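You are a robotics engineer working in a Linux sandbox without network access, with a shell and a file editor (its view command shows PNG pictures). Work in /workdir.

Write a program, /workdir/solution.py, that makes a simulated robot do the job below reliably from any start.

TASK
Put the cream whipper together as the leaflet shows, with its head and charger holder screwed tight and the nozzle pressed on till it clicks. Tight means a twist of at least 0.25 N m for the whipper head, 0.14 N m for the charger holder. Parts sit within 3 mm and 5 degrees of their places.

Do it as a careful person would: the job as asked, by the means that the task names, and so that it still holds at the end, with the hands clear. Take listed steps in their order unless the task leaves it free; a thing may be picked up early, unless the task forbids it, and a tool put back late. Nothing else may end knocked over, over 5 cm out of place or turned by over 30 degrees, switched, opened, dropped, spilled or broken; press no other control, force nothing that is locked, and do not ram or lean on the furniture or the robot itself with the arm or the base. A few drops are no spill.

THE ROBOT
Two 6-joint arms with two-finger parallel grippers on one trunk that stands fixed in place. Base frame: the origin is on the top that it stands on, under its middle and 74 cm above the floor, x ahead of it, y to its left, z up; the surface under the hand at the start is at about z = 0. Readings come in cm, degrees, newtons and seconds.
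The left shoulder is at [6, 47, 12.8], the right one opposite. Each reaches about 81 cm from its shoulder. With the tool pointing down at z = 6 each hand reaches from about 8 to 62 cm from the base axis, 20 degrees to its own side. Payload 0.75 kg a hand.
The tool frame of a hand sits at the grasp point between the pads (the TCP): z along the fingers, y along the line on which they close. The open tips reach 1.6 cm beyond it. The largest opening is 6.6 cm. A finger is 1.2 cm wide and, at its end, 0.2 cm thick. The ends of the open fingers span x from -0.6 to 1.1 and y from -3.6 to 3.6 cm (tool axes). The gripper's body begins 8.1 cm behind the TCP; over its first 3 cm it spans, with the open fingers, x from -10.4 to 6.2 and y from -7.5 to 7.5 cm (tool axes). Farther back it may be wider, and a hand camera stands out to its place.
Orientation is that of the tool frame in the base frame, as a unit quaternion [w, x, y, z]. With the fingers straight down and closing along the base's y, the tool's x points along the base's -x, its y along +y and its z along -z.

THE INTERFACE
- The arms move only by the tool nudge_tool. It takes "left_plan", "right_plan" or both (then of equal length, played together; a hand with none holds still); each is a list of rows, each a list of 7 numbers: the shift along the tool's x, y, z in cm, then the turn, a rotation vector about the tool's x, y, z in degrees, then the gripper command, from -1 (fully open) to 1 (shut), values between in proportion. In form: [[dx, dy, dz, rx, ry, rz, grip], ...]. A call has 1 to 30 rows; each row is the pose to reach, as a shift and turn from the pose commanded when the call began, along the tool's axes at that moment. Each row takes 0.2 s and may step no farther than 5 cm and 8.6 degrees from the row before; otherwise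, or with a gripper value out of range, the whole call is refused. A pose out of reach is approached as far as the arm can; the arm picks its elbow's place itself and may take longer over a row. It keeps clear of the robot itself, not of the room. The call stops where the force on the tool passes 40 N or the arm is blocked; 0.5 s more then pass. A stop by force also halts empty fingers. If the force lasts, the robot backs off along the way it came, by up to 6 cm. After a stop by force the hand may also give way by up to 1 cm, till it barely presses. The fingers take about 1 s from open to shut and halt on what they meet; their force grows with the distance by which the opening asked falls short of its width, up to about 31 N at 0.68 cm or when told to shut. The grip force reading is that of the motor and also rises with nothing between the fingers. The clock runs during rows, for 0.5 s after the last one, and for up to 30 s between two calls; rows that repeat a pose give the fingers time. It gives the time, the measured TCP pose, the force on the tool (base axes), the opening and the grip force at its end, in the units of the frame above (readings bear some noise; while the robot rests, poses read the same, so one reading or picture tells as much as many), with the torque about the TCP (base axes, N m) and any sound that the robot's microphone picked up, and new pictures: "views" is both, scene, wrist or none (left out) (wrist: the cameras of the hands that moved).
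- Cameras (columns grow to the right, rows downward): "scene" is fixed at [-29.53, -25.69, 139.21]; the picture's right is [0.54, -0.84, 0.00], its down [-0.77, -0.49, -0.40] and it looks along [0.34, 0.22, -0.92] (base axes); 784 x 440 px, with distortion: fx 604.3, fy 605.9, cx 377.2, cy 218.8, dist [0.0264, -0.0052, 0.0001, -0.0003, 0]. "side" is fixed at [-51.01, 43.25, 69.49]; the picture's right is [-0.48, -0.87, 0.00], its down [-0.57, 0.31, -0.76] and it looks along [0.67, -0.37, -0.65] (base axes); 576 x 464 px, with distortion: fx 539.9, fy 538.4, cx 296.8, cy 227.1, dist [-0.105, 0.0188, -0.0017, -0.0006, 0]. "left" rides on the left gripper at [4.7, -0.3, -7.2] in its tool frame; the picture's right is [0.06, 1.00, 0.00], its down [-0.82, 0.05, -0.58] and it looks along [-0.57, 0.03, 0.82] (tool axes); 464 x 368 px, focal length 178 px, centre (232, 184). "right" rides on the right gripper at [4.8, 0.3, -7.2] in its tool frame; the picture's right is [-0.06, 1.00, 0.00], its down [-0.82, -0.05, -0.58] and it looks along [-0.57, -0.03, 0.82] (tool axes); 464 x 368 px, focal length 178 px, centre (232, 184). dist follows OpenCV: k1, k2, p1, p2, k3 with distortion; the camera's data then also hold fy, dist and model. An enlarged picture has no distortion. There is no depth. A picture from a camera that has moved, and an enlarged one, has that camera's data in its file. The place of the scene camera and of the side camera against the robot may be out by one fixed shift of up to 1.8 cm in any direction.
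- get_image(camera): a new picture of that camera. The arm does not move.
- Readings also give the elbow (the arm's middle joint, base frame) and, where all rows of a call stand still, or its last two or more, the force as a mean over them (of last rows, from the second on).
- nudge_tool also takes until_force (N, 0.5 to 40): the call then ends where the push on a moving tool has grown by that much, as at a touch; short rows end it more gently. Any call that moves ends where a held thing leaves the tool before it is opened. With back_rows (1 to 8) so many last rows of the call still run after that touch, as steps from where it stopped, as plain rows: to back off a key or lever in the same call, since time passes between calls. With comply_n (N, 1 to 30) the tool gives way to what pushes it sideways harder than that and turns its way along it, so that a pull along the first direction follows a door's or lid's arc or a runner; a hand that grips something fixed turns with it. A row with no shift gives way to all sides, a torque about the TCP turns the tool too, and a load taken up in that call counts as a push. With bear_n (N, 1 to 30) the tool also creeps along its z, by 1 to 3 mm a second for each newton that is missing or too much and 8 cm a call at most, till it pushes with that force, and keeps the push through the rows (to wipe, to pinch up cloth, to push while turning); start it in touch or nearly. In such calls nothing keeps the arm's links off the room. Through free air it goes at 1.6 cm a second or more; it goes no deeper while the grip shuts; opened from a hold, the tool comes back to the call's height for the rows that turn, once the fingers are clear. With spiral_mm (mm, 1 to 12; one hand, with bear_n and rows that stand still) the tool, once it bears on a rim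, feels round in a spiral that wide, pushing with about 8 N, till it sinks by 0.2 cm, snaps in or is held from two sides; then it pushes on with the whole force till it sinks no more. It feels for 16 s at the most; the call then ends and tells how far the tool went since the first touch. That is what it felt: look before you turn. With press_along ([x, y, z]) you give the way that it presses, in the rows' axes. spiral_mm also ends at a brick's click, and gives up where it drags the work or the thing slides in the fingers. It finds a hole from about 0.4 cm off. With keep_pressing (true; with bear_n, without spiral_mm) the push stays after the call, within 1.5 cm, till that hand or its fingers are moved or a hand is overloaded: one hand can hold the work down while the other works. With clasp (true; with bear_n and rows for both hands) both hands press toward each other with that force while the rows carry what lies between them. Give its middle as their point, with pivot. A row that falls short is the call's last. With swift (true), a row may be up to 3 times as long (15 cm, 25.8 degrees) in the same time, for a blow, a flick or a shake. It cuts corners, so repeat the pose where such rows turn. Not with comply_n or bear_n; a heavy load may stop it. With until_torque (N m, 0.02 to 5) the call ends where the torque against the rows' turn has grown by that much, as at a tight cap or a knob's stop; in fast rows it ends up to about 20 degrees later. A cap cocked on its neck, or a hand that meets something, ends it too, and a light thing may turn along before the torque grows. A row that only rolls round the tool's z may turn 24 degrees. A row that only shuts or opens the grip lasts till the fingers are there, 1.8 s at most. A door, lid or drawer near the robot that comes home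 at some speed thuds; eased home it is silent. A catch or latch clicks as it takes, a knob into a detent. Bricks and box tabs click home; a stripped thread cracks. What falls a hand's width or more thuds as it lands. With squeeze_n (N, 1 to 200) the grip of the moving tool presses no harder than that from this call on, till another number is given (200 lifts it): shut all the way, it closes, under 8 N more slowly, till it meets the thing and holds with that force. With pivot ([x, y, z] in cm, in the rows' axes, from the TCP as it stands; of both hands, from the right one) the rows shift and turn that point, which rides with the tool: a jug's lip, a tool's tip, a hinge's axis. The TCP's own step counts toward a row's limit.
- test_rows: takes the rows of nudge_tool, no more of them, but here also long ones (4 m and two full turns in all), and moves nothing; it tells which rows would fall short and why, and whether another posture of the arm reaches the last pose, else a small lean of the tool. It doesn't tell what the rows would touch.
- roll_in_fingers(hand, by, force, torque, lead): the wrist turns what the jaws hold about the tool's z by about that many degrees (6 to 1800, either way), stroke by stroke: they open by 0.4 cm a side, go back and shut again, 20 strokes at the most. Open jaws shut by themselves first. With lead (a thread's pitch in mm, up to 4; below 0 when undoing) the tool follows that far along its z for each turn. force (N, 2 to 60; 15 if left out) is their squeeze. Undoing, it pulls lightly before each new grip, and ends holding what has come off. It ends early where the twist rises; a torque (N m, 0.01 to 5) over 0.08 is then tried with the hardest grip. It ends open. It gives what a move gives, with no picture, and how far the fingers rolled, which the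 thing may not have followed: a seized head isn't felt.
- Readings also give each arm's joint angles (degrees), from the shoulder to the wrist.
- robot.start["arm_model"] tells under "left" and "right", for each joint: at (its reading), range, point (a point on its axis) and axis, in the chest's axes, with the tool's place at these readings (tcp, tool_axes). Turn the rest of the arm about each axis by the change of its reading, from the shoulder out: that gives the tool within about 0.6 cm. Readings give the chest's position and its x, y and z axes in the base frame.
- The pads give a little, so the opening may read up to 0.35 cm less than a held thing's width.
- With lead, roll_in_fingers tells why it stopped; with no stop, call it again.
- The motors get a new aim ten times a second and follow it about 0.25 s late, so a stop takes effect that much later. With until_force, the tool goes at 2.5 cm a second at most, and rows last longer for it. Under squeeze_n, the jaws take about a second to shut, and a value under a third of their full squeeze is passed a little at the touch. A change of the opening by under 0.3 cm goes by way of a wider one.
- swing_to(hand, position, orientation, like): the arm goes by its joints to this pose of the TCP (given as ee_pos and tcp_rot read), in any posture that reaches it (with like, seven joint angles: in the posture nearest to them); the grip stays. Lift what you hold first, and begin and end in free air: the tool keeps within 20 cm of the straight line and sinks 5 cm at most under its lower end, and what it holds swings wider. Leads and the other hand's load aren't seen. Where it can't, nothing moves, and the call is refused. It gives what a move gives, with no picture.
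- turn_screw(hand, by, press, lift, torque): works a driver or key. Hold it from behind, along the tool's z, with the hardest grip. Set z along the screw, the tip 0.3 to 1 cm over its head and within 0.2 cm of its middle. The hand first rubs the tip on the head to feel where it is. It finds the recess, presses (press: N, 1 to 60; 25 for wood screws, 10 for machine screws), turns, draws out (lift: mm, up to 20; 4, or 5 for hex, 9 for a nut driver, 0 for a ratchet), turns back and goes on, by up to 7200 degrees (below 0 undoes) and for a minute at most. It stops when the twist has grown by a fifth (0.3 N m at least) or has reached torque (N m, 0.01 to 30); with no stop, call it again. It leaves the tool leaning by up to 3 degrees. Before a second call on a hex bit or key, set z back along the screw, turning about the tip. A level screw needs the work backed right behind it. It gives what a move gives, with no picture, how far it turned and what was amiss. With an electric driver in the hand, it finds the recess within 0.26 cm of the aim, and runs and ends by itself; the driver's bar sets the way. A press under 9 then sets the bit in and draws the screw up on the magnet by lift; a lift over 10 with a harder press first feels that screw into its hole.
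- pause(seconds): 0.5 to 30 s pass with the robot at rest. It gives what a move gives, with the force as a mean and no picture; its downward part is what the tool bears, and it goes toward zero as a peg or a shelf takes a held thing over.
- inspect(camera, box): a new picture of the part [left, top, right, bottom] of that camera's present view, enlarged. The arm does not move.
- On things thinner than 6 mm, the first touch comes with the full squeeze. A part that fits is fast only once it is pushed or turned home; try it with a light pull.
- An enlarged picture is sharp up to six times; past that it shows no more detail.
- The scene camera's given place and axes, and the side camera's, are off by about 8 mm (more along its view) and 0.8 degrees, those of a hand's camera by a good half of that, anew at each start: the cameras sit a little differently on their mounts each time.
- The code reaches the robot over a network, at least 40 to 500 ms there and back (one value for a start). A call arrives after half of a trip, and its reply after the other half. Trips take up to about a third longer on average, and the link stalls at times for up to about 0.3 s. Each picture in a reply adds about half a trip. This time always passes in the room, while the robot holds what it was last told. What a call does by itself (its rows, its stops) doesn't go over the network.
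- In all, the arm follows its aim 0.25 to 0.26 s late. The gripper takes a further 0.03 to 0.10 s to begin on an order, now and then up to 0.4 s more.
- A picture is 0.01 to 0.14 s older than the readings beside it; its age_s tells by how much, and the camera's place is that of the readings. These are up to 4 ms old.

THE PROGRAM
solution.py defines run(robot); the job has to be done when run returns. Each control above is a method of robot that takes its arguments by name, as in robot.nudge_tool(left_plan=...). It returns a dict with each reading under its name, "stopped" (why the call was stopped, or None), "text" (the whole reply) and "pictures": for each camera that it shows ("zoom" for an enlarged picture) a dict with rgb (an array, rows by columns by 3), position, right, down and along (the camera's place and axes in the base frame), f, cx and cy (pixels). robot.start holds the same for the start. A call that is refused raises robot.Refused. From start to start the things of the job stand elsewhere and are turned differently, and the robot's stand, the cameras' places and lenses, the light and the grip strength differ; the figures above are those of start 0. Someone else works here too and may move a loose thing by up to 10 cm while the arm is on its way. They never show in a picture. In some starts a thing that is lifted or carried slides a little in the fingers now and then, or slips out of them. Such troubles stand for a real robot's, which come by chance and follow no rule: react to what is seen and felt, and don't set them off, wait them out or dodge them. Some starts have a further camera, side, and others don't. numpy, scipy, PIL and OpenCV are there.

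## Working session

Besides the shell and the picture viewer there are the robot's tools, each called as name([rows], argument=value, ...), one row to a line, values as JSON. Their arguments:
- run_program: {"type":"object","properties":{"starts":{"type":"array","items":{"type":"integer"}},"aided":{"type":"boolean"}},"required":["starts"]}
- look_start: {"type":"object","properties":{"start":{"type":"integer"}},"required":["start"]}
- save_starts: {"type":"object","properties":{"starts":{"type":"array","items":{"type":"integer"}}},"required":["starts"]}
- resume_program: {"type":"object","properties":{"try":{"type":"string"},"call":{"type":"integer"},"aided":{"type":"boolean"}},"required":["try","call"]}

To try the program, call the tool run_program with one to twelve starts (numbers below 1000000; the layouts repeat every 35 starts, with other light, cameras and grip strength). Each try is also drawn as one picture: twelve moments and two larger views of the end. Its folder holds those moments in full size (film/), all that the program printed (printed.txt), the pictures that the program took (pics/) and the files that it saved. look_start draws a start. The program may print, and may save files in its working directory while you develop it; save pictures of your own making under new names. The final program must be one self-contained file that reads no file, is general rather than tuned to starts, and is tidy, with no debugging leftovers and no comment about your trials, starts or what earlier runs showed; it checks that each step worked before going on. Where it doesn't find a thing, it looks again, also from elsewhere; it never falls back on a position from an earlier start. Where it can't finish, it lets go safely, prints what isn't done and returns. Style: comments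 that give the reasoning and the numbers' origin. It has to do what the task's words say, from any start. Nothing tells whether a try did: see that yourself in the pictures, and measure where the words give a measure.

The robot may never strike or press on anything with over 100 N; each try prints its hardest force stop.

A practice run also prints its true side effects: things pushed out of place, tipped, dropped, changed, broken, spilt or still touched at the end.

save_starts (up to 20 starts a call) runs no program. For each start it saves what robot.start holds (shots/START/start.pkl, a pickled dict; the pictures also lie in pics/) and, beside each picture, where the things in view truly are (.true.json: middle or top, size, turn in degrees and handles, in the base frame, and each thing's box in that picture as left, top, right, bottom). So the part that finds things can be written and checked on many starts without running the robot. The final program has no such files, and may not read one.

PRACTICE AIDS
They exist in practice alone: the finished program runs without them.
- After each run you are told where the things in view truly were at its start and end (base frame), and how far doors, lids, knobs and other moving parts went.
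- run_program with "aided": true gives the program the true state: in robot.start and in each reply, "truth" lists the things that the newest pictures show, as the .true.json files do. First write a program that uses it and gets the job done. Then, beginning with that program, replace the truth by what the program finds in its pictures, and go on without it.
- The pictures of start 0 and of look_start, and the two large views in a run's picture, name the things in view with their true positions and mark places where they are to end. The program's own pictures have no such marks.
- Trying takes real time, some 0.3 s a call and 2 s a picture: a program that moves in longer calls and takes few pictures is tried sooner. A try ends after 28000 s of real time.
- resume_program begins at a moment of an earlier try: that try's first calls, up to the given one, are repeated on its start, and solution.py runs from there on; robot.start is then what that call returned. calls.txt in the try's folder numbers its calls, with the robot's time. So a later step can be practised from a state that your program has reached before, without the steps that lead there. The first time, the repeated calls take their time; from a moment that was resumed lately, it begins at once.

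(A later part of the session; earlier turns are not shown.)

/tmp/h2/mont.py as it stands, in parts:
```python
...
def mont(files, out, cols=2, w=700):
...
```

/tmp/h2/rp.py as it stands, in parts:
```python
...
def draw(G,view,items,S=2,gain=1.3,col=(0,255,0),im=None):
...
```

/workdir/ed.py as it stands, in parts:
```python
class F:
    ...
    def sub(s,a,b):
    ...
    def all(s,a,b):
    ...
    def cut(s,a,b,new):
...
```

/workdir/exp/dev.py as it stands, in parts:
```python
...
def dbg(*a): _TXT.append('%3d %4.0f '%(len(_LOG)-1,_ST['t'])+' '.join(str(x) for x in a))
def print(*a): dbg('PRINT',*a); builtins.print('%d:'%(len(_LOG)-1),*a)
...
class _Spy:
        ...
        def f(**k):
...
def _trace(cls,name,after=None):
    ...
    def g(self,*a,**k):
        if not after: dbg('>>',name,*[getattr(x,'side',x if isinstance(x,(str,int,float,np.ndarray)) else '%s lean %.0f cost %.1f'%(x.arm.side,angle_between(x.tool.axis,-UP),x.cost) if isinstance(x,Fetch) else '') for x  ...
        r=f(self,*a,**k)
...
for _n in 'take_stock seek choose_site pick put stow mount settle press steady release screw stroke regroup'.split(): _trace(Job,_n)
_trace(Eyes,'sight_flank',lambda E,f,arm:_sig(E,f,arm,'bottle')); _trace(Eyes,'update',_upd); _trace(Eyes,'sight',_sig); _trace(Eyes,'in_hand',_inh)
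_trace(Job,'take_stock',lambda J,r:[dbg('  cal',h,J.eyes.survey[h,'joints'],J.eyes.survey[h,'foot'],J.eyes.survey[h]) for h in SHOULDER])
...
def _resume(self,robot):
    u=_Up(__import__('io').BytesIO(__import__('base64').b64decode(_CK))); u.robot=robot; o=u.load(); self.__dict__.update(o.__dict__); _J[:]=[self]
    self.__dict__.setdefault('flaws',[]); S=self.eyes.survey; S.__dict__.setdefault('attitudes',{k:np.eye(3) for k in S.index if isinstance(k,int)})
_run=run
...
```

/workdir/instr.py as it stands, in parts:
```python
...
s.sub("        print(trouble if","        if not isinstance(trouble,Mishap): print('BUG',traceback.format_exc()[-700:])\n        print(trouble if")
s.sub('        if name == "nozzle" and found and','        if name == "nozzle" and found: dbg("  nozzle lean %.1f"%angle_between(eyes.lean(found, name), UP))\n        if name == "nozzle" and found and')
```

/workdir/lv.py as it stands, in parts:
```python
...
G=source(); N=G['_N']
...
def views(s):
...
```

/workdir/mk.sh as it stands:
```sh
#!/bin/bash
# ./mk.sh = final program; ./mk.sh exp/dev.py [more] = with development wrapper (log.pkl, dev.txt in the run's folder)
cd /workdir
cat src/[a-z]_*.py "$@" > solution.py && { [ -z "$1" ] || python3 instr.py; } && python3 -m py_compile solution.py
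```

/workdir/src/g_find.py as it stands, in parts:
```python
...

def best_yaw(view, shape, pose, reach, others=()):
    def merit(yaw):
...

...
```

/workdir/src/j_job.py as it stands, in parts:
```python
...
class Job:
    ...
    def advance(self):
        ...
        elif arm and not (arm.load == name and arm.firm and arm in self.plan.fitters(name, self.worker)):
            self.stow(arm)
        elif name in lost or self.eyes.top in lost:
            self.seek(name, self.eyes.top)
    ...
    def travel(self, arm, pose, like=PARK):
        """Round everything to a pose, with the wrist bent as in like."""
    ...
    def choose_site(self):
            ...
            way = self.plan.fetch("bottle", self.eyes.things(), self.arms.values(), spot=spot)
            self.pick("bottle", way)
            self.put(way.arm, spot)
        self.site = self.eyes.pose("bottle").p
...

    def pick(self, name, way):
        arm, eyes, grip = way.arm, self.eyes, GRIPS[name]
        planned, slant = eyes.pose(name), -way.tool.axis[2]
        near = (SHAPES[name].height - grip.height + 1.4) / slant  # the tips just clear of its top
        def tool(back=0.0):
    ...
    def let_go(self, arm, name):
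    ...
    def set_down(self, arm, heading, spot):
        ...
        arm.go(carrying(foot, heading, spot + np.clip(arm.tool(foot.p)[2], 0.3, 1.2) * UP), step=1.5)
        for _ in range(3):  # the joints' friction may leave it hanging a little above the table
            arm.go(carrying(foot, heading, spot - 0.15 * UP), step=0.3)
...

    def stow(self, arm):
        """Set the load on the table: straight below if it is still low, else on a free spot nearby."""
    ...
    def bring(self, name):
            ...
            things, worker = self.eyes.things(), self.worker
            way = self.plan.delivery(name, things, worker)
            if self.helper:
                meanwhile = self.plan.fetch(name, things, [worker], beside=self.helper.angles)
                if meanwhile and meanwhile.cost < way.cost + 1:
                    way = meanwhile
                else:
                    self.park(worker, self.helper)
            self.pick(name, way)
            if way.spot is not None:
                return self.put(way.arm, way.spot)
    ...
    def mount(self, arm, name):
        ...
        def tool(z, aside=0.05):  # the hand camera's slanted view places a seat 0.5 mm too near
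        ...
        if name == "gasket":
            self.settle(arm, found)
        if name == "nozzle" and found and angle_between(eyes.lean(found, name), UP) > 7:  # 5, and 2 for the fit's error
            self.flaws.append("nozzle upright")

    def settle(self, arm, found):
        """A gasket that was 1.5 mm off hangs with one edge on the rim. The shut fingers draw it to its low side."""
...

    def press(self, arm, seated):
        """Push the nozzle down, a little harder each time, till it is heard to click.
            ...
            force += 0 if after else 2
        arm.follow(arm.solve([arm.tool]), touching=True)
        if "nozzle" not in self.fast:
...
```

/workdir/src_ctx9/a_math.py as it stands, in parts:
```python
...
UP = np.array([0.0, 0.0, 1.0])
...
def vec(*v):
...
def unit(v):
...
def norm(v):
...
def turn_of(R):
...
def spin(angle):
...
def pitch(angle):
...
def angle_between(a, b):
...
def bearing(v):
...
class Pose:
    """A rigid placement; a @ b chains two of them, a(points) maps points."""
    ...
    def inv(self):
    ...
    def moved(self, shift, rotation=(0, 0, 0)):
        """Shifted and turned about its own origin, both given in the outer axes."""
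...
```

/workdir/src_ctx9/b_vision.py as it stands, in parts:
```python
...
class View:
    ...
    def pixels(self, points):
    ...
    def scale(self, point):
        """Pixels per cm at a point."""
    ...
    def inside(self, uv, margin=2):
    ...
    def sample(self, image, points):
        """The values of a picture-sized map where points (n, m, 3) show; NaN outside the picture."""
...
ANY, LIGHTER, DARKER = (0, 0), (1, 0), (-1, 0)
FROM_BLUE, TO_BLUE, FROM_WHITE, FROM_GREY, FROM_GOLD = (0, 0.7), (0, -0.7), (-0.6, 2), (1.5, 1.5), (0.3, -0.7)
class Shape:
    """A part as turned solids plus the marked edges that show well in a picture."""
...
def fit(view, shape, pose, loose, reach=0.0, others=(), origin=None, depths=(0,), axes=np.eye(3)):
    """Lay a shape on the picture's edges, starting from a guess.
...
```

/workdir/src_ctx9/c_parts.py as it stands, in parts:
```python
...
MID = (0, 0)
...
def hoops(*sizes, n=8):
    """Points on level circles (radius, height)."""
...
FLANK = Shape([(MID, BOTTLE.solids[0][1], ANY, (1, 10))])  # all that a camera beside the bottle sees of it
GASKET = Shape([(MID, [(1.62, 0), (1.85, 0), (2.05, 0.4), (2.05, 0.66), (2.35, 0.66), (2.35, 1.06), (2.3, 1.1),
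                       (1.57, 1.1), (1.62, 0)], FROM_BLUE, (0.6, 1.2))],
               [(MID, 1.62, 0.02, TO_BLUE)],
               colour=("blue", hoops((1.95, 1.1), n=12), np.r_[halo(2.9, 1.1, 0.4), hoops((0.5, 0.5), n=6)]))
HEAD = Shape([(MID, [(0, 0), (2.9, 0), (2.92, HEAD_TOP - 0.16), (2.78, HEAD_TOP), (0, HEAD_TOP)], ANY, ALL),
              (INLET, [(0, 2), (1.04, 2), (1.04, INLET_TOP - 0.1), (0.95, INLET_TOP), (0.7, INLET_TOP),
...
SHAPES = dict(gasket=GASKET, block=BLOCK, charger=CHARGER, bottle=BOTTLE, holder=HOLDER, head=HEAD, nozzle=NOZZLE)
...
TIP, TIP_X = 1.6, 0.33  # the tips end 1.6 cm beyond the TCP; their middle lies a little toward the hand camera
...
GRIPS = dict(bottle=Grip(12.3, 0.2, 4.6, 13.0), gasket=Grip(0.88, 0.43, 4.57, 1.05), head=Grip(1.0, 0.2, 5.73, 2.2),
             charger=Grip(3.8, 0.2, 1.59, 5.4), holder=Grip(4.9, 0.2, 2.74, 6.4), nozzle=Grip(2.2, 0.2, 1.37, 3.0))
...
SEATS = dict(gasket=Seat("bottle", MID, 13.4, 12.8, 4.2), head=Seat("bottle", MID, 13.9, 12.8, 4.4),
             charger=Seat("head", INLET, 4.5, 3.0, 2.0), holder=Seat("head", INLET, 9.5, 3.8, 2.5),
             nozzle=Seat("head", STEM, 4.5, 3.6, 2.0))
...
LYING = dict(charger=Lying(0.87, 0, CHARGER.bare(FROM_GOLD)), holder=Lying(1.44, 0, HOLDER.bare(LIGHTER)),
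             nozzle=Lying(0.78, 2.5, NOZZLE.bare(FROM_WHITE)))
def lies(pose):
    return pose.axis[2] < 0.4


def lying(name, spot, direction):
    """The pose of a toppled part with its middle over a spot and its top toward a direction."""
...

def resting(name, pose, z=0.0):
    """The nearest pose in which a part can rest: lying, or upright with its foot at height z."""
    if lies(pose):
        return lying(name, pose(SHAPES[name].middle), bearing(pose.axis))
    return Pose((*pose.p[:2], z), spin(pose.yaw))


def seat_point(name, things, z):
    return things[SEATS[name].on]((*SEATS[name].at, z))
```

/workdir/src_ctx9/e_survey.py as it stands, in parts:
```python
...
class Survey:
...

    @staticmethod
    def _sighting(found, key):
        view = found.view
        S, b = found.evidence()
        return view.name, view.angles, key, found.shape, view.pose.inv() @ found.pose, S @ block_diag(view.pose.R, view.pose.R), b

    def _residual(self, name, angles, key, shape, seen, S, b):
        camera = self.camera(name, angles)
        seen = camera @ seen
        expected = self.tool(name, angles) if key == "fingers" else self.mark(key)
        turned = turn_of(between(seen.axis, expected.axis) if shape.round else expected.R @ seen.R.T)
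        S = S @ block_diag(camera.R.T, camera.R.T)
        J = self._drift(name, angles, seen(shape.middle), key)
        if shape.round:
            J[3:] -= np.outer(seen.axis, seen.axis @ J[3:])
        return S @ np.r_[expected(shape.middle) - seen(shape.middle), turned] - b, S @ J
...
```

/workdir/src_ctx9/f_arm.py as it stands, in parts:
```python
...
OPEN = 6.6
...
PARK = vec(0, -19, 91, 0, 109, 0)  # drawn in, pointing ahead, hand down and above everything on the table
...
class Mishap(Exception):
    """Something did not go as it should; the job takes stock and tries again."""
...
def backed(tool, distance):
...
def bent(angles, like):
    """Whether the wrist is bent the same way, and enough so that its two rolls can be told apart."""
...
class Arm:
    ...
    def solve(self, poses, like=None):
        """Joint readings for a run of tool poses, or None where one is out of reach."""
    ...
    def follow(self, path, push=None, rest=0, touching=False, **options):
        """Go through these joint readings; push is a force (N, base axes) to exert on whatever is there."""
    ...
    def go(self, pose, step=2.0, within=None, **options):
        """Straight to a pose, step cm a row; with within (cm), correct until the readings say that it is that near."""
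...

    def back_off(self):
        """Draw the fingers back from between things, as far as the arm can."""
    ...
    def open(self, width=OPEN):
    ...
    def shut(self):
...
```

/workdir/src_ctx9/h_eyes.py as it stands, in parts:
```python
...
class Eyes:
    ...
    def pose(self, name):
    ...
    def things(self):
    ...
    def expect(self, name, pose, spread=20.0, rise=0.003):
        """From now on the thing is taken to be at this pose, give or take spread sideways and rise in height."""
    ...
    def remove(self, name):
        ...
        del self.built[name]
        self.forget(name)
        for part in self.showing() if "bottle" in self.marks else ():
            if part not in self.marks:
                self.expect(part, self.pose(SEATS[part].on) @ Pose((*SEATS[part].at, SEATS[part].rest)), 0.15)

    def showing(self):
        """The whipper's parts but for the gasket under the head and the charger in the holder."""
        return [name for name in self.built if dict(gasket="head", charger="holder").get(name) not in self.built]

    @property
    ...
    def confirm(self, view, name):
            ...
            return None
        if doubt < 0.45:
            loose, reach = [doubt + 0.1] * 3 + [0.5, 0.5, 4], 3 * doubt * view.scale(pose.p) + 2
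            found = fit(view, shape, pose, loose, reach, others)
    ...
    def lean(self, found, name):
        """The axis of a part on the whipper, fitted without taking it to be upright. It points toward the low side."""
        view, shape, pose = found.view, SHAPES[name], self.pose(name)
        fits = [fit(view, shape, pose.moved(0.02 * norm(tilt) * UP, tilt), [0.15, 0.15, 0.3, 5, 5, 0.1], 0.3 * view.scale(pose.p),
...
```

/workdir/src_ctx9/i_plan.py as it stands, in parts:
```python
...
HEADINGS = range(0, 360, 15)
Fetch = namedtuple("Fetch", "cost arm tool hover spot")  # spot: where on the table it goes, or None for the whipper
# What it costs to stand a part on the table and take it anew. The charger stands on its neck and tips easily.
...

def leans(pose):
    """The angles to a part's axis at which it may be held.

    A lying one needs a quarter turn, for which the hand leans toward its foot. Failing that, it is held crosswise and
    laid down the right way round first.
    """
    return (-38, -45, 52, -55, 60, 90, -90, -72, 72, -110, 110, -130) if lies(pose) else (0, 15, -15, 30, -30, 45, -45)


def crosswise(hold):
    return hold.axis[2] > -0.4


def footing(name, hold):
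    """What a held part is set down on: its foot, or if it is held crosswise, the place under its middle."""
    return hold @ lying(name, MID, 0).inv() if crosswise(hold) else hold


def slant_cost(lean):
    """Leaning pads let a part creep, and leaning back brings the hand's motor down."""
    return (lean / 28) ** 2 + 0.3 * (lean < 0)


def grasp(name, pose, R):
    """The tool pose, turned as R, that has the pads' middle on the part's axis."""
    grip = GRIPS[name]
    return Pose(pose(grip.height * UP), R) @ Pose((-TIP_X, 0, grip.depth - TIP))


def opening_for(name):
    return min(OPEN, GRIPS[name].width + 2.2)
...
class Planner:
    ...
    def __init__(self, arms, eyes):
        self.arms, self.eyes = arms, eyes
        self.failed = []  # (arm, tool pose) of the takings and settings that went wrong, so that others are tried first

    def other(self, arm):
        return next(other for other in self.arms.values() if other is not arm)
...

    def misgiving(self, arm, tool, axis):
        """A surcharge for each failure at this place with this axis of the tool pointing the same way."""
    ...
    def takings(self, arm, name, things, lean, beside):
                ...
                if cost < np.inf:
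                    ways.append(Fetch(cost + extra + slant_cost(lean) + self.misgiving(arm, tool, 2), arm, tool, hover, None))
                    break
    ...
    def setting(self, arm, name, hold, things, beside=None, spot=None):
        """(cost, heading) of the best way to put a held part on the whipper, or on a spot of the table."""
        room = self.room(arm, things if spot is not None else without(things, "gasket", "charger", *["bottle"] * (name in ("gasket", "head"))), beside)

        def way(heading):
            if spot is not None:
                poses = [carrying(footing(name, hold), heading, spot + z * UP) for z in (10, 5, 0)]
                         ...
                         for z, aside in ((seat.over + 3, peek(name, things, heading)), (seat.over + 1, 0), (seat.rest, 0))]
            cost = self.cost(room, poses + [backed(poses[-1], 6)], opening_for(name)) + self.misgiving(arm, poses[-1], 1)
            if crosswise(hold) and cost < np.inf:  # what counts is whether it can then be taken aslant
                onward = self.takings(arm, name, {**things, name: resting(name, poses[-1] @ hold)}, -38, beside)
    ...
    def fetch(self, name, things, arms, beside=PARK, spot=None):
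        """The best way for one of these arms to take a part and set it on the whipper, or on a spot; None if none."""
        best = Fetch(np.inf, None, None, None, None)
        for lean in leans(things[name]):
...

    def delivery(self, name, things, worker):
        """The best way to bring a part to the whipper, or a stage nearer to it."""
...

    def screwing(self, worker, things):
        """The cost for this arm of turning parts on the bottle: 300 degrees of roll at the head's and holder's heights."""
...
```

```bash
cd /workdir && cat > t61.py <<'E'
from vs import *
prof=GASKET.solids[0][1]
V=dict(cur=GASKET, noring=Shape([(MID,prof,FROM_BLUE,(0.6,1.2))]),
  top=Shape([(MID,[(0,0),(1.85,0),(2.05,.4),(2.05,.66),(2.35,.66),(2.35,1.06),(2.3,1.1),(0,1.1)],FROM_BLUE,(0.6,1.2))],[(MID,1.57,1.1,LIGHTER)]))
def lean(view,shape,pose,others):
    fits=[fit(view,shape,pose.moved(0.02*norm(t)*UP,t),[0.15,0.15,0.3,5,5,0.1],0.3*view.scale(pose.p),others) for t in hoops((0,0),n=1).tolist()+hoops((8,0),n=4).tolist()]
    b=max(fits,key=lambda f:f.merit); return angle_between(b.pose.axis,UP),b
R=[]
for run,i,s,v,M,T in allviews('0[23]*',False):
    if 'gasket' in s['built'] and 'head' not in s['built'] and 'gasket' in s['seen'] and s['name'] in('left','right') and 'gasket' in s['true'] and 'gasket' in M:
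        p=M['gasket']; d=v.pose.p-p((0,0,1))
        if norm(d)>24: continue
        r=[lean(v,sh,p,[]) for sh in V.values()]
        R.append((angle_between(d,UP),norm(d),s['true']['gasket']['tilt'],run,i,bool(s['arms'][s['name']]['load']),r[0][1].shown,*[x[0] for x in r]))
R.sort()
pickle.dump(R,open('v/lean.pkl','wb'))
for r in R:
    if not r[5] or r[2]>2: print('%3.0f d%2.0f true %d %s %d %d sh%.1f | %4.1f %4.1f %4.1f'%r)
print('loaded',np.array([r[7:] for r in R if r[5] and r[2]<2]).mean(0))
E
timeout 570 python3 t61.py
```

```text
  0 d15 true 0 033_start77 85 0 sh1.0 | 12.3  0.9  3.7
  1 d15 true 0 033_start77 97 0 sh1.0 | 12.4 14.9  5.3
  1 d15 true 0 033_start77 75 0 sh1.0 | 13.7 14.9 10.6
  2 d15 true 0 033_start77 108 0 sh1.0 | 13.1  1.2  4.5
  2 d12 true 10 027_start17 76 1 sh0.9 | 14.4 15.0  9.2
  3 d13 true 10 027_start17 74 1 sh0.9 | 15.7 15.7 10.6
  3 d11 true 9 027_start17 66 1 sh0.9 |  9.4 14.2  8.4
  3 d14 true 0 027_start0 73 0 sh1.0 | 11.4 16.5  4.1
  4 d13 true 9 027_start17 63 1 sh0.9 | 14.4 15.4 10.2
 11 d12 true 8 026_start5 65 1 sh0.8 |  9.2 10.4  9.1
 13 d16 true 0 033_start39 79 0 sh1.0 |  3.7  6.5  1.3
 13 d10 true 8 026_start5 69 1 sh0.8 |  9.1 10.4  9.1
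 14 d14 true 0 030_start15 67 0 sh1.0 |  4.9  8.8  3.0
 14 d14 true 0 029_start13 81 0 sh1.0 |  5.4  7.9  3.5
 14 d14 true 0 030_start13 80 0 sh1.0 |  2.7  7.0  2.4
 15 d15 true 0 030_start11 74 0 sh1.0 |  4.7  5.9  3.1
 15 d15 true 0 030_start19 43 0 sh1.0 |  3.8  6.3  2.3
 15 d17 true 0 033_start40 85 0 sh1.0 |  8.6  9.7  3.2
 15 d17 true 0 029_start4 89 0 sh1.0 |  1.0  7.4  2.9
 15 d14 true 0 030_start0 78 0 sh1.0 |  5.3  6.6  3.8
 15 d15 true 0 033_start73 95 0 sh1.0 |  4.7  7.3  3.4
 15 d17 true 0 033_start40 72 0 sh1.0 |  7.4  8.0  3.1
 15 d15 true 5 033_start73 84 0 sh1.0 |  8.7 10.2  7.1
 16 d15 true 5 029_start14 50 0 sh1.0 |  7.4 10.1  7.3
 16 d17 true 0 033_start40 62 0 sh1.0 |  7.3  7.9  3.4
 16 d15 true 0 028_start8 46 0 sh1.0 |  0.8  5.4  2.6
 16 d16 true 6 029_start4 78 0 sh1.0 |  6.7  7.1  5.1
 16 d17 true 0 033_start40 51 0 sh1.0 |  6.4  5.7  3.1
 16 d16 true 0 029_start9 105 0 sh1.0 |  0.9  6.8  2.6
 16 d16 true 0 028_start18 273 0 sh1.0 |  0.9  7.3  3.9
 16 d15 true 0 029_start14 60 0 sh1.0 |  4.3  6.4  2.5
 16 d16 true 0 026_start2 75 0 sh1.0 |  2.2  5.7  2.2
 17 d15 true 0 027_start19 70 0 sh1.0 |  1.1  5.3  1.9
 17 d15 true 0 027_start11 68 0 sh1.0 |  5.9  4.8  2.3
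 18 d16 true 0 029_start3 89 0 sh1.0 |  3.1  5.5  2.0
 18 d16 true 9 028_start18 262 0 sh1.0 | 14.3  9.2  5.9
 18 d16 true 0 027_start1 49 0 sh1.0 |  3.5  5.7  1.6
 18 d16 true 0 026_start6 65 0 sh1.0 |  3.2  5.9  2.0
 18 d14 true 0 027_start10 74 0 sh1.0 |  2.1  5.5  1.3
 19 d16 true 9 027_start17 43 0 sh1.0 | 10.1 11.4  9.7
 30 d14 true 0 030_start16 89 0 sh1.0 |  2.5  0.9  1.1
 32 d16 true 8 026_start5 48 0 sh1.0 |  8.4  7.4  7.9
 33 d16 true 0 029_start7 89 0 sh1.0 |  1.9  0.2  1.4
 44 d16 true 0 029_start9 118 0 sh0.8 |  0.5  0.5  0.6
 45 d15 true 0 026_start12 77 0 sh1.0 |  1.3  1.9  1.6
loaded [4.27 6.16 3.44]
```

```bash
cd /workdir && grep -h "DROP gasket\|DROP head\|END gasket\|END head" runs/031*/printed.txt | cut -c1-110; cat > t62.py <<'E'
from lv import *
ims=[]
for s in (36,38,42,44,50,54):
    for i,cam,E,v,T in views(s):
        t=T.get('gasket')
        if t and t['tilt']>90 and cam in('left','right'):
            c=np.array(t['centre']); u=v.pixels(c).astype(int); d=v.pose.p-c
            print(s,i,cam,'ang %.0f d %.0f'%(G['angle_between'](d,G['UP']),G['norm'](d)))
            im=cv2.resize(np.pad(v.rgb[...,::-1],((40,40),(40,40),(0,0)))[u[1]:u[1]+80,u[0]:u[0]+80],None,fx=4,fy=4,interpolation=cv2.INTER_CUBIC)
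            if im.shape[:2]==(320,320): ims.append(im)
mont(ims[:8],'v/m.png',4,320)
E
python3 t62.py
```

```text
134: DROP gasket at [26. 22.] -> ([25.9, 19.8, 0.6], 0, 56.0)
159: DROP head at [26. -2.] -> ([24.7, -4.2, 2.2], 0, -162.0)
169: END gasket [25.9, 19.8, 0.6] 0
169: END head [24.7, -4.2, 2.2] 0
121: DROP gasket at [  8. -18.] -> ([10.0, -17.9, 0.6], 0, 30.0)
147: DROP head at [ 2. 18.] -> ([9.0, 5.5, 3.7], 33, -83.0)
157: END gasket [10.0, -17.9, 0.6] 0
157: END head [9.0, 5.5, 3.7] 33
109: DROP gasket at [ 18. -20.] -> ([17.5, -17.8, 0.6], 0, -109.0)
136: DROP head at [ 10. -12.] -> ([11.8, -10.6, 2.2], 0, -81.0)
145: END gasket [17.5, -17.8, 0.6] 0
145: END head [11.8, -10.6, 2.2] 0
95: DROP gasket at [ 22. -12.] -> ([18.8, -13.0, 0.6], 180, -32.0)
117: DROP head at [10. 22.] -> ([8.9, 23.8, 2.2], 0, -32.0)
126: END gasket [18.8, -13.0, 0.6] 180
126: END head [8.9, 23.8, 2.2] 0
94: DROP gasket at [30. 22.] -> ([28.3, 20.5, 0.6], 0, 171.0)
118: DROP head at [28. -8.] -> ([26.6, -5.7, 2.2], 0, -47.0)
127: END gasket [28.3, 20.5, 0.6] 0
127: END head [26.6, -5.7, 2.2] 0
133: DROP gasket at [22. 10.] -> ([23.7, 10.0, 0.6], 0, -157.0)
160: END gasket [23.7, 10.0, 0.6] 0
160: END head [31.5, -21.0, 2.2] 0
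44 128 left ang 57 d 56
44 130 left ang 50 d 47
44 132 left ang 46 d 44
44 134 left ang 68 d 34
44 137 left ang 64 d 29
44 140 left ang 70 d 39
44 144 right ang 34 d 37
44 146 right ang 27 d 34
44 148 right ang 14 d 32
44 150 right ang 45 d 19Traceback (most recent call last):
  File "/workdir/t62.py", line 9, in <module>
    im=cv2.resize(np.pad(v.rgb[...,::-1],((40,40),(40,40),(0,0)))[u[1]:u[1]+80,u[0]:u[0]+80],None,fx=4,fy=4,interpolation=cv2.INTER_CUBIC)
cv2.error: OpenCV(4.12.0) /io/opencv/modules/imgproc/src/resize.cpp:4208: error: (-215:Assertion failed) !ssize.empty() in function 'resize'
```

```bash
cd /workdir && cat > t62.py <<'E'
from lv import *
ims=[]
globals().update({k:G[k] for k in 'Shape MID FROM_BLUE TO_BLUE LIGHTER DARKER GASKET fit Pose angle_between UP norm'.split()})
prof=GASKET.solids[0][1]
UPT=Shape([(MID,prof[::-1]*(1,-1)+(0,1.1),FROM_BLUE,(-1,1.2))])
A=Shape([(MID,prof,FROM_BLUE,(-1,1.2))])
for s in (44,36):
    for i,cam,E,v,T in views(s):
        t=T.get('gasket')
        if t:
            c=np.array(t['centre']); u=v.pixels(c).astype(int); d=v.pose.p-c
            if not v.inside(u,10) or v.scale(c)<4.5: continue
            fs=[fit(v,sh,Pose(c*(1,1,0)),[.5,.5,.1,.3,.3,1],.8*v.scale(c)) for sh in (A,UPT)]
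            print(s,i,cam,'ang %.0f scale %.1f'%(angle_between(d,UP),v.scale(c)),'true',t['tilt'],[round(f.merit,2) for f in fs])
            k=int(3.5*v.scale(c)); im=cv2.resize(np.pad(v.rgb[...,::-1],((k,k),(k,k),(0,0)))[u[1]:u[1]+2*k,u[0]:u[0]+2*k],(300,300),interpolation=cv2.INTER_CUBIC)
            ims.append(im)
mont(ims[:15],'v/m.png',5,300)
E
python3 t62.py
```

```text
44 118 scene ang 13 scale 5.1 true 180 [0.83, 0.71]
44 119 sceneZ ang 13 scale 14.2 true 180 [0.76, 0.67]
44 120 sceneZ ang 13 scale 13.8 true 180 [0.78, 0.61]
44 121 sceneZ ang 13 scale 13.9 true 180 [0.78, 0.61]
44 124 sideZ ang 47 scale 13.1 true 180 [0.56, 0.81]
44 125 sideZ ang 47 scale 12.5 true 180 [0.56, 0.8]
44 126 scene ang 13 scale 5.1 true 180 [0.83, 0.71]
44 132 left ang 46 scale 4.7 true 180 [0.0, 0.0]
44 137 left ang 64 scale 9.4 true 180 [0.37, 0.71]
44 140 left ang 70 scale 5.2 true 180 [0.46, 0.55]
44 144 right ang 34 scale 4.8 true 180 [0.6, 0.77]
44 146 right ang 27 scale 5.3 true 180 [0.56, 0.73]
44 148 right ang 14 scale 6.0 true 180 [0.67, 0.69]
36 164 sceneZ ang 14 scale 14.2 true 0 [0.92, 0.68]
36 166 sideZ ang 56 scale 10.1 true 0 [0.73, 0.47]
36 167 sideZ ang 56 scale 15.3 true 0 [0.64, 0.34]
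36 168 sideZ ang 56 scale 14.0 true 0 [0.62, 0.34]
36 171 left ang 30 scale 5.3 true 0 [0.91, 0.75]
36 173 left ang 36 scale 5.0 true 0 [0.88, 0.75]
36 175 left ang 3 scale 7.4 true 0 [0.89, 0.56]
36 190 right ang 51 scale 4.9 true 0 [0.0, 0.0]
36 195 right ang 64 scale 6.5 true 0 [0.6, 0.55]
```

View /workdir/v/m.png

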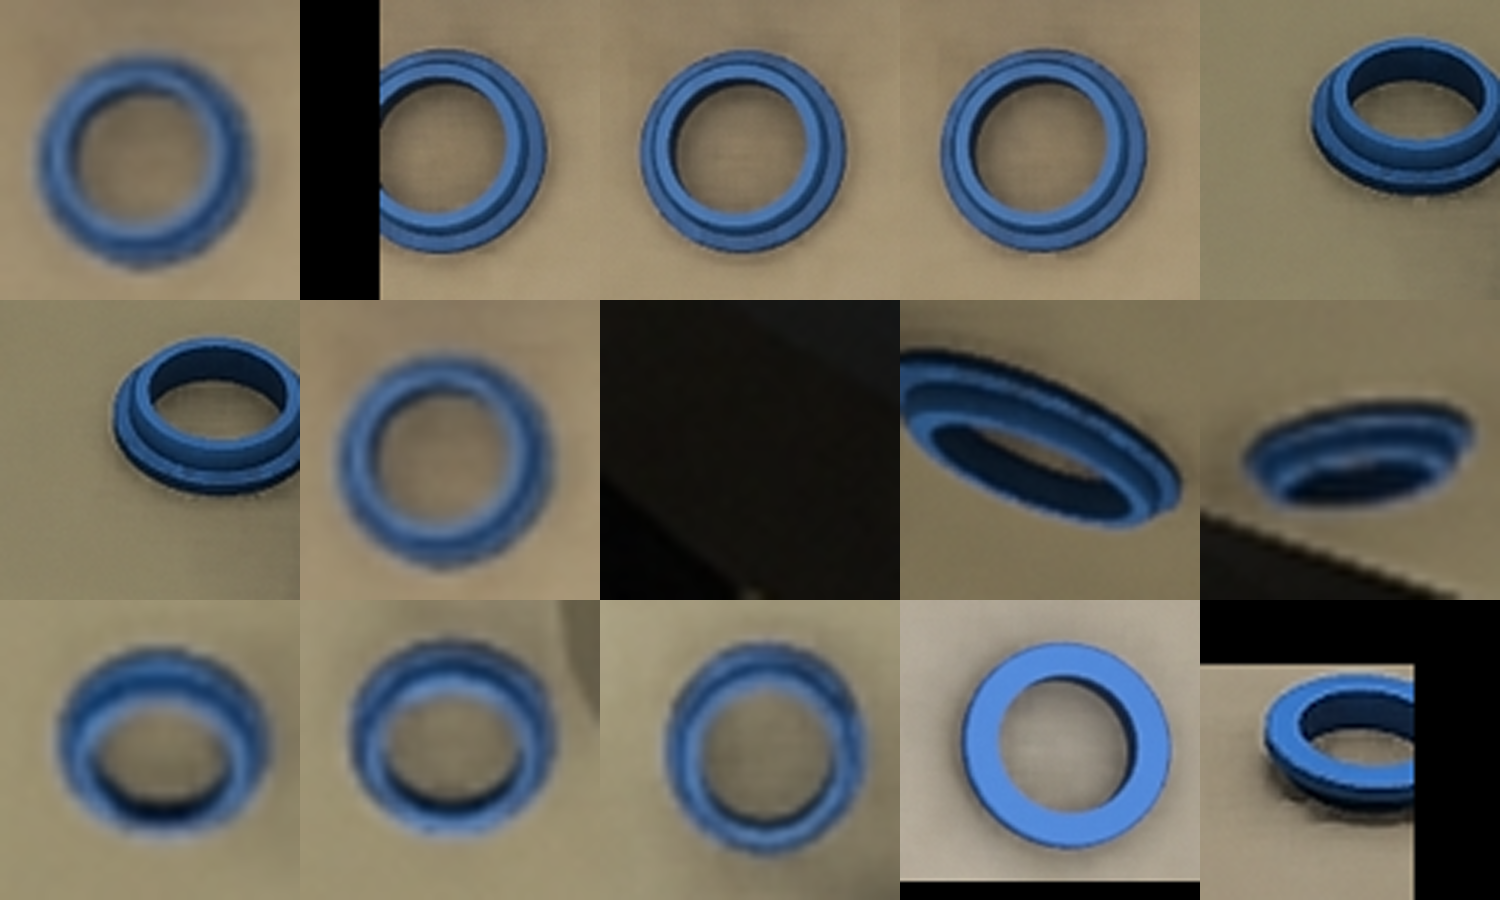

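```bash
cd /workdir && cat > t63.py <<'E'
import lv,rp,sys
from vs import *
def ridged(view,pose):
    pts=pose(hoops(*[(r,1.1) for r in (1.75,1.85,1.95,2.05,2.15)],n=24)).reshape(5,-1,3)
    b=view.sample(view.rgb[...,2].astype(np.float32),pts)
    return np.nanmedian(1-b.min(0)/np.maximum(b.max(0),1))
prof=GASKET.solids[0][1]
UPT=Shape([(MID,prof[::-1]*(1,-1)+(0,1.1),FROM_BLUE,(-1,1.2))],[(MID,1.85,1.1,DARKER)])
ims=[]
for i,cam,E,v,T in lv.views(44):
    t=T.get('gasket')
    if not t: continue
    c=np.array(t['centre']); v.covers=[]
    if not v.inside(v.pixels(c),10) or v.scale(c)<4.8: continue
    f=fit(v,GASKET,Pose(c*(1,1,0)),[.5,.5,.1,.3,.3,1],.8*v.scale(c)); g=fit(v,UPT,f.pose,[.5,.5,.1,.3,.3,1],.5*v.scale(c))
    print(i,cam,'sc %.0f merit %.2f upt %.2f ridged %.2f'%(v.scale(c),f.merit,g.merit,ridged(v,f.pose)))
    if 'Z' in cam and i in(120,124) or i==137:
        S=8; im=draw(v,[(UPT,g.pose)],S=S); u=(v.pixels(g.pose((0,0,.5)))*S).astype(int); k=int(3*v.scale(c)*S)
        ims.append(cv2.resize(np.pad(im,((k,k),(k,k),(0,0)))[u[1]:u[1]+2*k,u[0]:u[0]+2*k],(500,500)))
rp.mont(ims,'v/m.png',3,500)
R=[]
for run,i,s,v,M,T in allviews('0[23]*',False):
    if 'gasket' not in s['built'] and 'gasket' in s['seen'] and 'gasket' in s['true'] and 'gasket' in M and v.scale(M['gasket'].p)>7:
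        p=M['gasket']; f=fit(v,GASKET,p,[.3,.3,.1,.3,.3,1],.4*v.scale(p.p))
        R.append((round(ridged(v,f.pose),2),round(v.scale(p.p)),round(f.merit,2),round(f.shown,2),s['true']['gasket']['tilt'],run,i))
R.sort(); print(len(R),R[len(R)//2]); [print(r) for r in R[-14:]]
E
timeout 570 python3 t63.py 2>&1 | sed 's/np.float[0-9]*//g'
```

```text
118 scene sc 5 merit 0.84 upt 0.60 ridged 0.19
119 sceneZ sc 14 merit 0.68 upt 0.69 ridged 0.40
120 sceneZ sc 14 merit 0.67 upt 0.64 ridged 0.37
121 sceneZ sc 14 merit 0.66 upt 0.64 ridged 0.37
124 sideZ sc 13 merit 0.50 upt 0.61 ridged 0.45
125 sideZ sc 13 merit 0.51 upt 0.61 ridged 0.44
126 scene sc 5 merit 0.83 upt 0.60 ridged 0.19
137 left sc 9 merit 0.41 upt 0.47 ridged 0.33
140 left sc 5 merit 0.55 upt 0.33 ridged 0.15
144 right sc 5 merit 0.56 upt 0.63 ridged 0.18
146 right sc 5 merit 0.61 upt 0.59 ridged 0.19
148 right sc 6 merit 0.69 upt 0.58 ridged 0.23
108 ((0.04), 17, 0.88, 0.96, 0, '033_start47', 64)
((0.07), 8, 0.92, 1.0, 0, '028_start18', 41)
((0.07), 9, 0.8, 0.97, 0, '030_start13', 33)
((0.07), 12, 0.86, 0.78, 0, '029_start7', 54)
((0.08), 8, 0.81, 0.97, 0, '026_start12', 49)
((0.08), 8, 0.85, 0.98, 0, '033_start47', 86)
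((0.08), 8, 0.86, 0.98, 0, '033_start47', 110)
((0.08), 8, 0.86, 0.98, 0, '033_start47', 132)
((0.08), 8, 0.86, 0.98, 0, '033_start47', 156)
((0.08), 8, 0.87, 0.98, 0, '033_start47', 61)
((0.08), 8, 0.88, 0.98, 0, '033_start47', 47)
((0.12), 7, 0.67, 1.0, 0, '026_start2', 24)
((0.13), 8, 0.7, 0.56, 0, '026_start2', 33)
((0.38), 14, 0.51, 1.0, 180, '033_start37', 44)
((0.39), 14, 0.52, 1.0, 180, '033_start37', 75)
```

View /workdir/v/m.png

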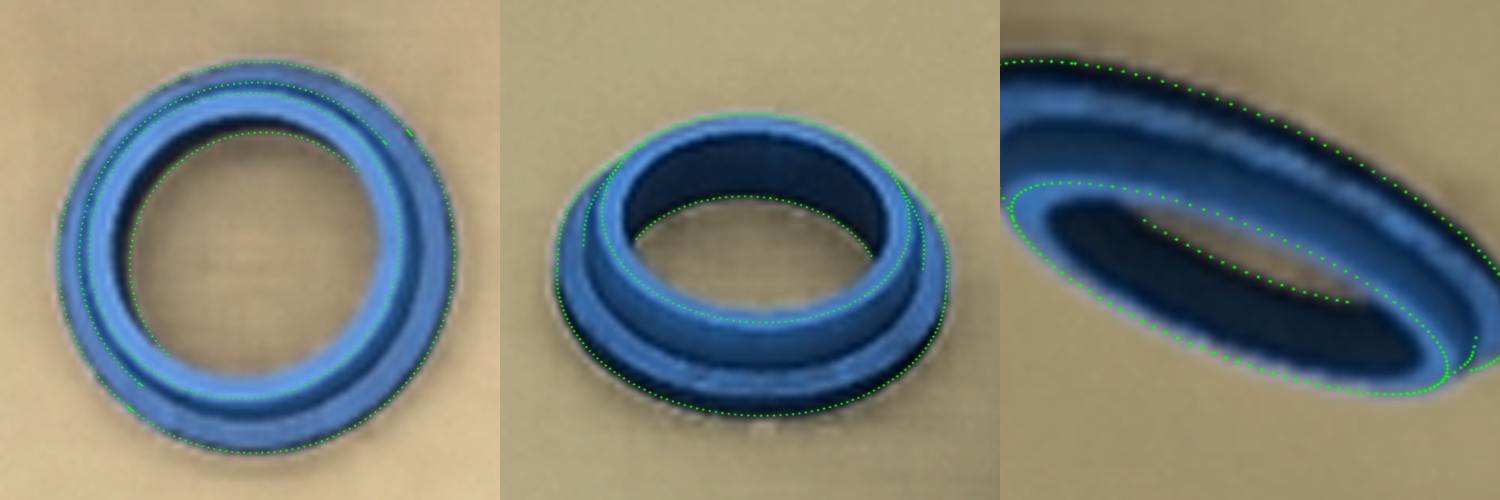

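```bash
cd /workdir && python3 - <<'E'
from ed import F
c=F('c')
c.sub('''GASKET = Shape(''','''GASKET = Shape(''')
c.sub('''HEAD = Shape(''','''GASKET_TOP = Shape([(MID, [(0, 0), *GASKET.solids[0][1][1:-2], (0, 1.1)], FROM_BLUE, (0.6, 1.2))],
                   [(MID, 1.57, 1.1, LIGHTER)])  # in the neck, the hole is too dark to show its lower edge
HEAD = Shape(''')
c.sub('''    return pose.axis[2] < 0.4

''','''    return abs(pose.axis[2]) < 0.4


def upturned(pose):
    return pose.axis[2] <= -0.4

''')
c.cut('def resting(','def seat_point','''def resting(name, pose, z=0.0):
    """The nearest pose in which a part can rest: lying, upside down, or upright with its foot at height z."""
    if lies(pose) and name in LYING:
        return lying(name, pose(SHAPES[name].middle), bearing(pose.axis))
    if upturned(pose):
        return Pose((*pose.p[:2], SHAPES[name].height), pitch(180))
    return Pose((*pose.p[:2], z), spin(pose.yaw))


''')
g=F('g')
g.sub('''def best_yaw(''','''def right_way_up(found):
    """A close fit of the gasket, turned over if need be: its top is evenly bright, but its underside has a dark step.

    Across the ring the brightness varies by up to 0.13 in the one case and by at least 0.33 in the other.
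    """
    view, middle = found.view, found.pose(GASKET.middle)
    if view.scale(middle) < 9 or found.shown < 0.5:
        return found
    ring = middle + hoops(*[(r, 0.55) for r in np.linspace(1.75, 2.15, 5)], n=24).reshape(5, -1, 3)
    blue = view.sample(view.rgb[..., 2].astype(np.float32), ring)
    if (np.nanmedian(1 - blue.min(0) / np.maximum(blue.max(0), 1)) > 0.23) == upturned(found.pose):
        return found
    over = found.pose @ Pose(GASKET.height * UP, pitch(180))
    return fit(view, GASKET, over, [0.3, 0.3, 0.1, 0.5, 0.5, 4], 0.4 * view.scale(middle))


def best_yaw(''')
h=F('h')
h.sub("        if doubt < 0.45:\n","        if doubt < 0.45 or upturned(pose):\n")
h.sub('''                self.forget(name)
        return seen
''','''                self.forget(name)
        if "gasket" in seen and "gasket" not in self.built and "gasket" in self.marks:
            found = right_way_up(seen["gasket"])
            if found is not seen["gasket"] and found.merit > 0.28:
                print("the gasket lies " + ("upside down" if upturned(found.pose) else "the right way up"))
                seen["gasket"] = found
                self.pin("gasket", found)
        return seen
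''')
h.sub("view, shape, pose = found.view, SHAPES[name], self.pose(name)","view, shape, pose = found.view, GASKET_TOP if name == \"gasket\" else SHAPES[name], self.pose(name)")

i=F('i')
i.sub('Fetch = namedtuple("Fetch", "cost arm tool hover spot")  # spot: where on the table it goes, or None for the whipper',
      'Fetch = namedtuple("Fetch", "cost name arm tool hover spot")  # spot: where on the table it goes; None: on the whipper')
i.cut('def leans(','def slant_cost','''def leans(pose):
    """The angles at which a part may be held, from its axis or, if it is upside down, from the vertical.

    One that has fallen needs a quarter turn, for which the hand leans back as far as its motor clears the table. Failing
    that, a lying one is held crosswise and laid down the right way round first.
    """
    if lies(pose):
        return -38, -45, 52, -55, 60, 90, -90, -72, 72, -110, 110, -130
    return (-36, -40) if upturned(pose) else (0, 15, -15, 30, -30, 45, -45)


def crosswise(hold):
    """Whether the hand can't stand the part upright."""
    return hold.axis[2] > -0.4


def footing(name, hold):
    """What a held part is set down on: its foot, or if it is held crosswise, the place under its middle.

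    An upturned gasket is stood on its rim, with the hand leaning forward till its camera nears the table. It has then
    turned by over 90 degrees, and tips onto its foot when it is let go.
    """
    if not crosswise(hold):
        return hold
    if name in LYING:
        return hold @ lying(name, MID, 0).inv()
    return Pose(hold(SHAPES[name].middle), pitch(59 - 180)) @ Pose(-SHAPES[name].radius * UP)


''')
i.sub('''    grip = GRIPS[name]
    return Pose(pose(grip.height * UP), R)''','''    grip, raised = GRIPS[name], 0.5 * upturned(pose)  # by so much the tips clear the table beside an upturned gasket
    return Pose(pose(grip.height * UP) + raised * UP, R)''')
i.sub('''so that others are tried first
''','''so that others are tried first
        self.useless = []  # (arm, name, hold) of the parts that had to be put back
''')
i.cut('''    @staticmethod
    def cost(''','    def misgiving','''    @staticmethod
    def cost(room, poses, opening, least=0.5, like=PARK, elbow=28):
        """Low for a run of poses that is well clear of everything and far from the joints' limits; inf if it can't be.

        At an elbow reading of 28 degrees the arm has 1 cm of reach left; beyond 145 it is too stiff to touch gently.
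        """
        path = room.arm.solve(poses, like)
        if path is None or not all(a[2] > elbow and abs(a[5]) < 165 and bent(a, like) for a in path):
            return np.inf
        gap, elbows = room.gap(path, opening), np.array(path)[:, 2]
        strain = (abs(path[0][5]) / 240 + abs(path[0][3]) / 120 + max(0, 25 - min(abs(a[4]) for a in path)) / 10
                  + max(0, 50 - elbows.min()) / 25 + max(0, elbows.max() - 145) / 8)
        return np.inf if gap < least else 1.2 * max(0.0, least + 1.3 - gap) + strain

''')
i.sub("Fetch(cost + extra + slant_cost(lean) + self.misgiving(arm, tool, 2), arm, tool, hover, None)","Fetch(cost + extra + slant_cost(lean) + self.misgiving(arm, tool, 2), name, arm, tool, hover, None)")
i.sub('''*["bottle"] * (name in ("gasket", "head"))), beside)
''','''*["bottle"] * (name in ("gasket", "head"))), beside)
        least, elbow = (0.3, 28) if arm.load else (0.55, 38)  # a plan keeps a reserve, as no part sits quite as planned
        repeats = sum(other is arm and part == name and angle_between(held.axis, hold.axis) < 7 for other, part, held in self.useless)
''')
i.sub('''            cost = self.cost(room, poses + [backed(poses[-1], 6)], opening_for(name)) + self.misgiving(arm, poses[-1], 1)
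            if crosswise(hold) and cost < np.inf:''','''            cost = self.cost(room, poses + [backed(poses[-1], 6)], opening_for(name), least, elbow=elbow)
            cost += self.misgiving(arm, poses[-1], 1) + 1.5 * max(0, repeats - 1) * (spot is None)
            if crosswise(hold) and name in LYING and cost < np.inf:''')
i.sub("Fetch(np.inf, None, None, None, None)","Fetch(np.inf, name, None, None, None, None)")
i.cut('    def delivery(','    def screwing','''    def clearing(self, name, things):
        """The best way to move a loose part that hems this one in to a roomy spot; or None."""
        ways = []
        for other in [other for other in things if other in SEATS and other != name and other not in self.eyes.built]:
            rest = without(things, other)
            if min(self.easiest(arm, name, rest) for arm in self.arms.values()) < np.inf:
                spots = [spot for spot in self.free_spots(rest, 5) if norm(spot - things[name].p) > 14]
                for spot in sorted(spots, key=lambda spot: norm(spot - things[other].p))[:20:4]:
                    ways.append(self.fetch(other, things, self.arms.values(), spot=spot))
        return min(filter(None, ways), key=lambda way: way.cost + DETOUR[way.name], default=None)

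    def delivery(self, name, things, worker):
        """The best way to bring a part to the whipper, or a stage nearer to it; or None."""
        ways = [self.fetch(name, things, self.fitters(name, worker))]
        if not ways[0] or ways[0].cost > DETOUR[name] + 1.5:
            ways.append(self.relay(name, things, worker))
        if not any(ways) and min(self.easiest(arm, name, things) for arm in self.arms.values()) == np.inf:
            return self.clearing(name, things)
        return min(filter(None, ways), key=lambda way: way.cost, default=None)

    def viewpoint(self, arm, point):
        """A level hand pose from which its camera sees a point 39 degrees aslant, as a tilt hardly shows from above."""
        room = self.room(arm, self.eyes.things())
        return min((Pose(point + spin(heading) @ vec(-6, 0, 6), hand(heading)) for heading in HEADINGS),
                   key=lambda pose: self.cost(room, [pose], OPEN) + norm(turn_of(pose.R @ arm.tool.R.T)) / 90)

''')

j=F('j')
j.sub('''            self.stow(arm)
        elif name in lost''','''            self.plan.useless.append((arm, arm.load, arm.hold))
            self.stow(arm)
        elif name in lost''')
j.sub('''            self.pick("bottle", way)
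''','''            self.pick(way)
''')
j.sub('''    def pick(self, name, way):
        arm, eyes, grip = way.arm, self.eyes, GRIPS[name]
''','''    def pick(self, way):
        name, arm, eyes, grip = way.name, way.arm, self.eyes, GRIPS[way.name]
''')
j.cut('        for _ in range(3):  # the joints\' friction may leave','    def stow','''        for depth in (0.05, 0.2, 0.35):  # the joints' friction may leave it hanging a little above the table
            arm.go(carrying(foot, heading, spot - depth * UP), step=0.3, touching=True)
            if arm.tool(foot.p)[2] < 0.08 + 0.1 * (name == "gasket"):  # the tips that hold it may meet the table first
                break
        arm.relax()
        eyes.expect(name, resting(name, arm.carried), 0.2)
        self.let_go(arm, name)
        if crosswise(arm.hold):
            eyes.forget(name)  # it may roll
        else:
            eyes.sight(arm, name)

''')
j.sub('''            way = self.plan.delivery(name, things, worker)
''','''            way = self.plan.delivery(name, things, worker)
            if not way:
                self.site = None if name == "gasket" else self.site  # so far the bottle can be moved out of the way
                raise Mishap(f"the {name} can't be brought to the whipper")
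''')
j.sub("            self.pick(name, way)\n","            self.pick(way)\n")
j.sub("            self.settle(arm, found)\n","            self.settle(arm)\n")
j.cut('    def settle(','    def press(','''    def settle(self, arm):
        """A gasket that was 1.5 mm off hangs with one edge on the rim. The shut fingers draw it to its low side."""
        eyes, above = self.eyes, arm.tool
        for reach in (1.15, 1.3, 1.45):  # the hole's radius, less the fingers', and a little more each time
            self.travel(arm, self.plan.viewpoint(arm, eyes.pose("gasket")(GASKET.height * UP)))
            axis = eyes.lean(eyes.sight(arm, "gasket"), "gasket")
            if angle_between(axis, UP) < 4:  # hanging, it leans by 5 degrees or more
                return
            print(f"the gasket sits askew by {angle_between(axis, UP):.0f} degrees")
            self.travel(arm, above)
            eyes.sight(arm, "gasket")
            inside = Pose(eyes.pose("gasket")(GASKET.height * UP), above.R) @ Pose((-0.28, 0, 0.7 - TIP))
            arm.shut()
            arm.go(inside.moved(2 * UP), within=0.1)
            for pose in (inside, inside.moved(reach * unit(axis * (1, 1, 0))), inside, inside.moved(2 * UP)):
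                arm.go(pose, step=0.3, touching=True)
            arm.go(above)
            arm.open()
            eyes.loosen()

''')
j.all("arm.follow(arm.solve([arm.tool]), touching=True)","arm.relax()")
f=F('f')
f.sub('''    def back_off(self):''','''    def relax(self):
        """Aim at where the tool is, so that it no longer presses."""
        self.follow([self.angles], touching=True)

    def back_off(self):''')
d=F('exp/dev.py')
d.sub("'%s lean %.0f cost %.1f'%(x.arm.side,","'%s %s lean %.0f cost %.1f'%(x.name,x.arm.side,")
d.sub("self.__dict__.setdefault('flaws',[]);","self.__dict__.setdefault('flaws',[]); self.plan.__dict__.setdefault('useless',[]);")
d.sub("_trace(Eyes,'sight_flank'","_trace(Eyes,'lean',lambda E,r,f,n:dbg('  lean',n,'%.1f'%angle_between(r,UP),'true',_T[n]['tilt'] if n in _T else '')); _trace(Eyes,'sight_flank'")
s=F('./instr.py'); s.cut("s.sub('        if name == \"nozzle\" and found and'",None,'')
E
grep -n "eyes.pose(\"bottle\").p + 13.9" src_ctx9/j_job.py; sed -n 1,136p src/e_survey.py | grep -n "attitudes" ; cat t26.py; ./mk.sh exp/dev.py
```

```text
299:            above, inside = arm.tool, Pose(eyes.pose("bottle").p + 13.9 * UP, arm.tool.R) @ Pose((-0.28, 0, 0.7 - TIP))
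13:        self.index, self.mounts, self.attitudes, self.sightings = {}, {}, {}, []
40:        self.attitudes[key] = pose.R
44:        return Pose(self[key][:3], spin(self[key][3]) @ self.attitudes[key])
from dv import *
from tr import truth
NAMES={'whipper bottle':'bottle','whipper gasket':'gasket','whipper head':'head','gas charger':'charger','charger holder':'holder','whipper nozzle':'nozzle','charger block':'block'}
class FR:
    def __init__(s,start): s.start=start
def setup(s):
    L=LOG(s); T={}
    for e in L:
        for t in e[1].get('truth',[]): T[t['name']]=t
    for n,t in truth(s).items(): T.setdefault(n,t)
    S=Survey(); r=FR(L[0][1]); arms={h:Arm(r,h,S) for h in SHOULDER}
    E=Eyes(r,S,arms)
    if 'leaflet' in T: E.leaflet.pose=tpose(T['leaflet'])
    for h in arms: S.x[S.index[h,'joints']]=0; S.x[S.index[h,'foot']]=0; arms[h].angles=PARK.copy()
    return Planner(arms,E),{NAMES[n]:tpose(t) for n,t in T.items() if n in NAMES}
if __name__=='__main__':
  for s in range(20):
    t=time.process_time(); P,T=setup(s); t1=time.process_time()
    out=[]
    for h,a in P.arms.items():
        c,hd=P.screwing(a,without(T,'gasket','head')); out.append('%s r%.0f %.1f'%(h[0],norm((T['bottle'].p-SHOULDER[h])[:2]),c))
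    for n in SEATS:
        o=n[:2]+':'
        for h,a in P.arms.items():
            w=[(w.cost,l) for l in LEANS for w in P.takings(a,n,T,l,PARK)[:1]]
            o+='%s%.1f/%d '%(h[0],*min(w)) if w else ''
        out.append(o)
    print(s,' | '.join(out),'%.1f %.1f'%(t1-t,time.process_time()-t1))
```

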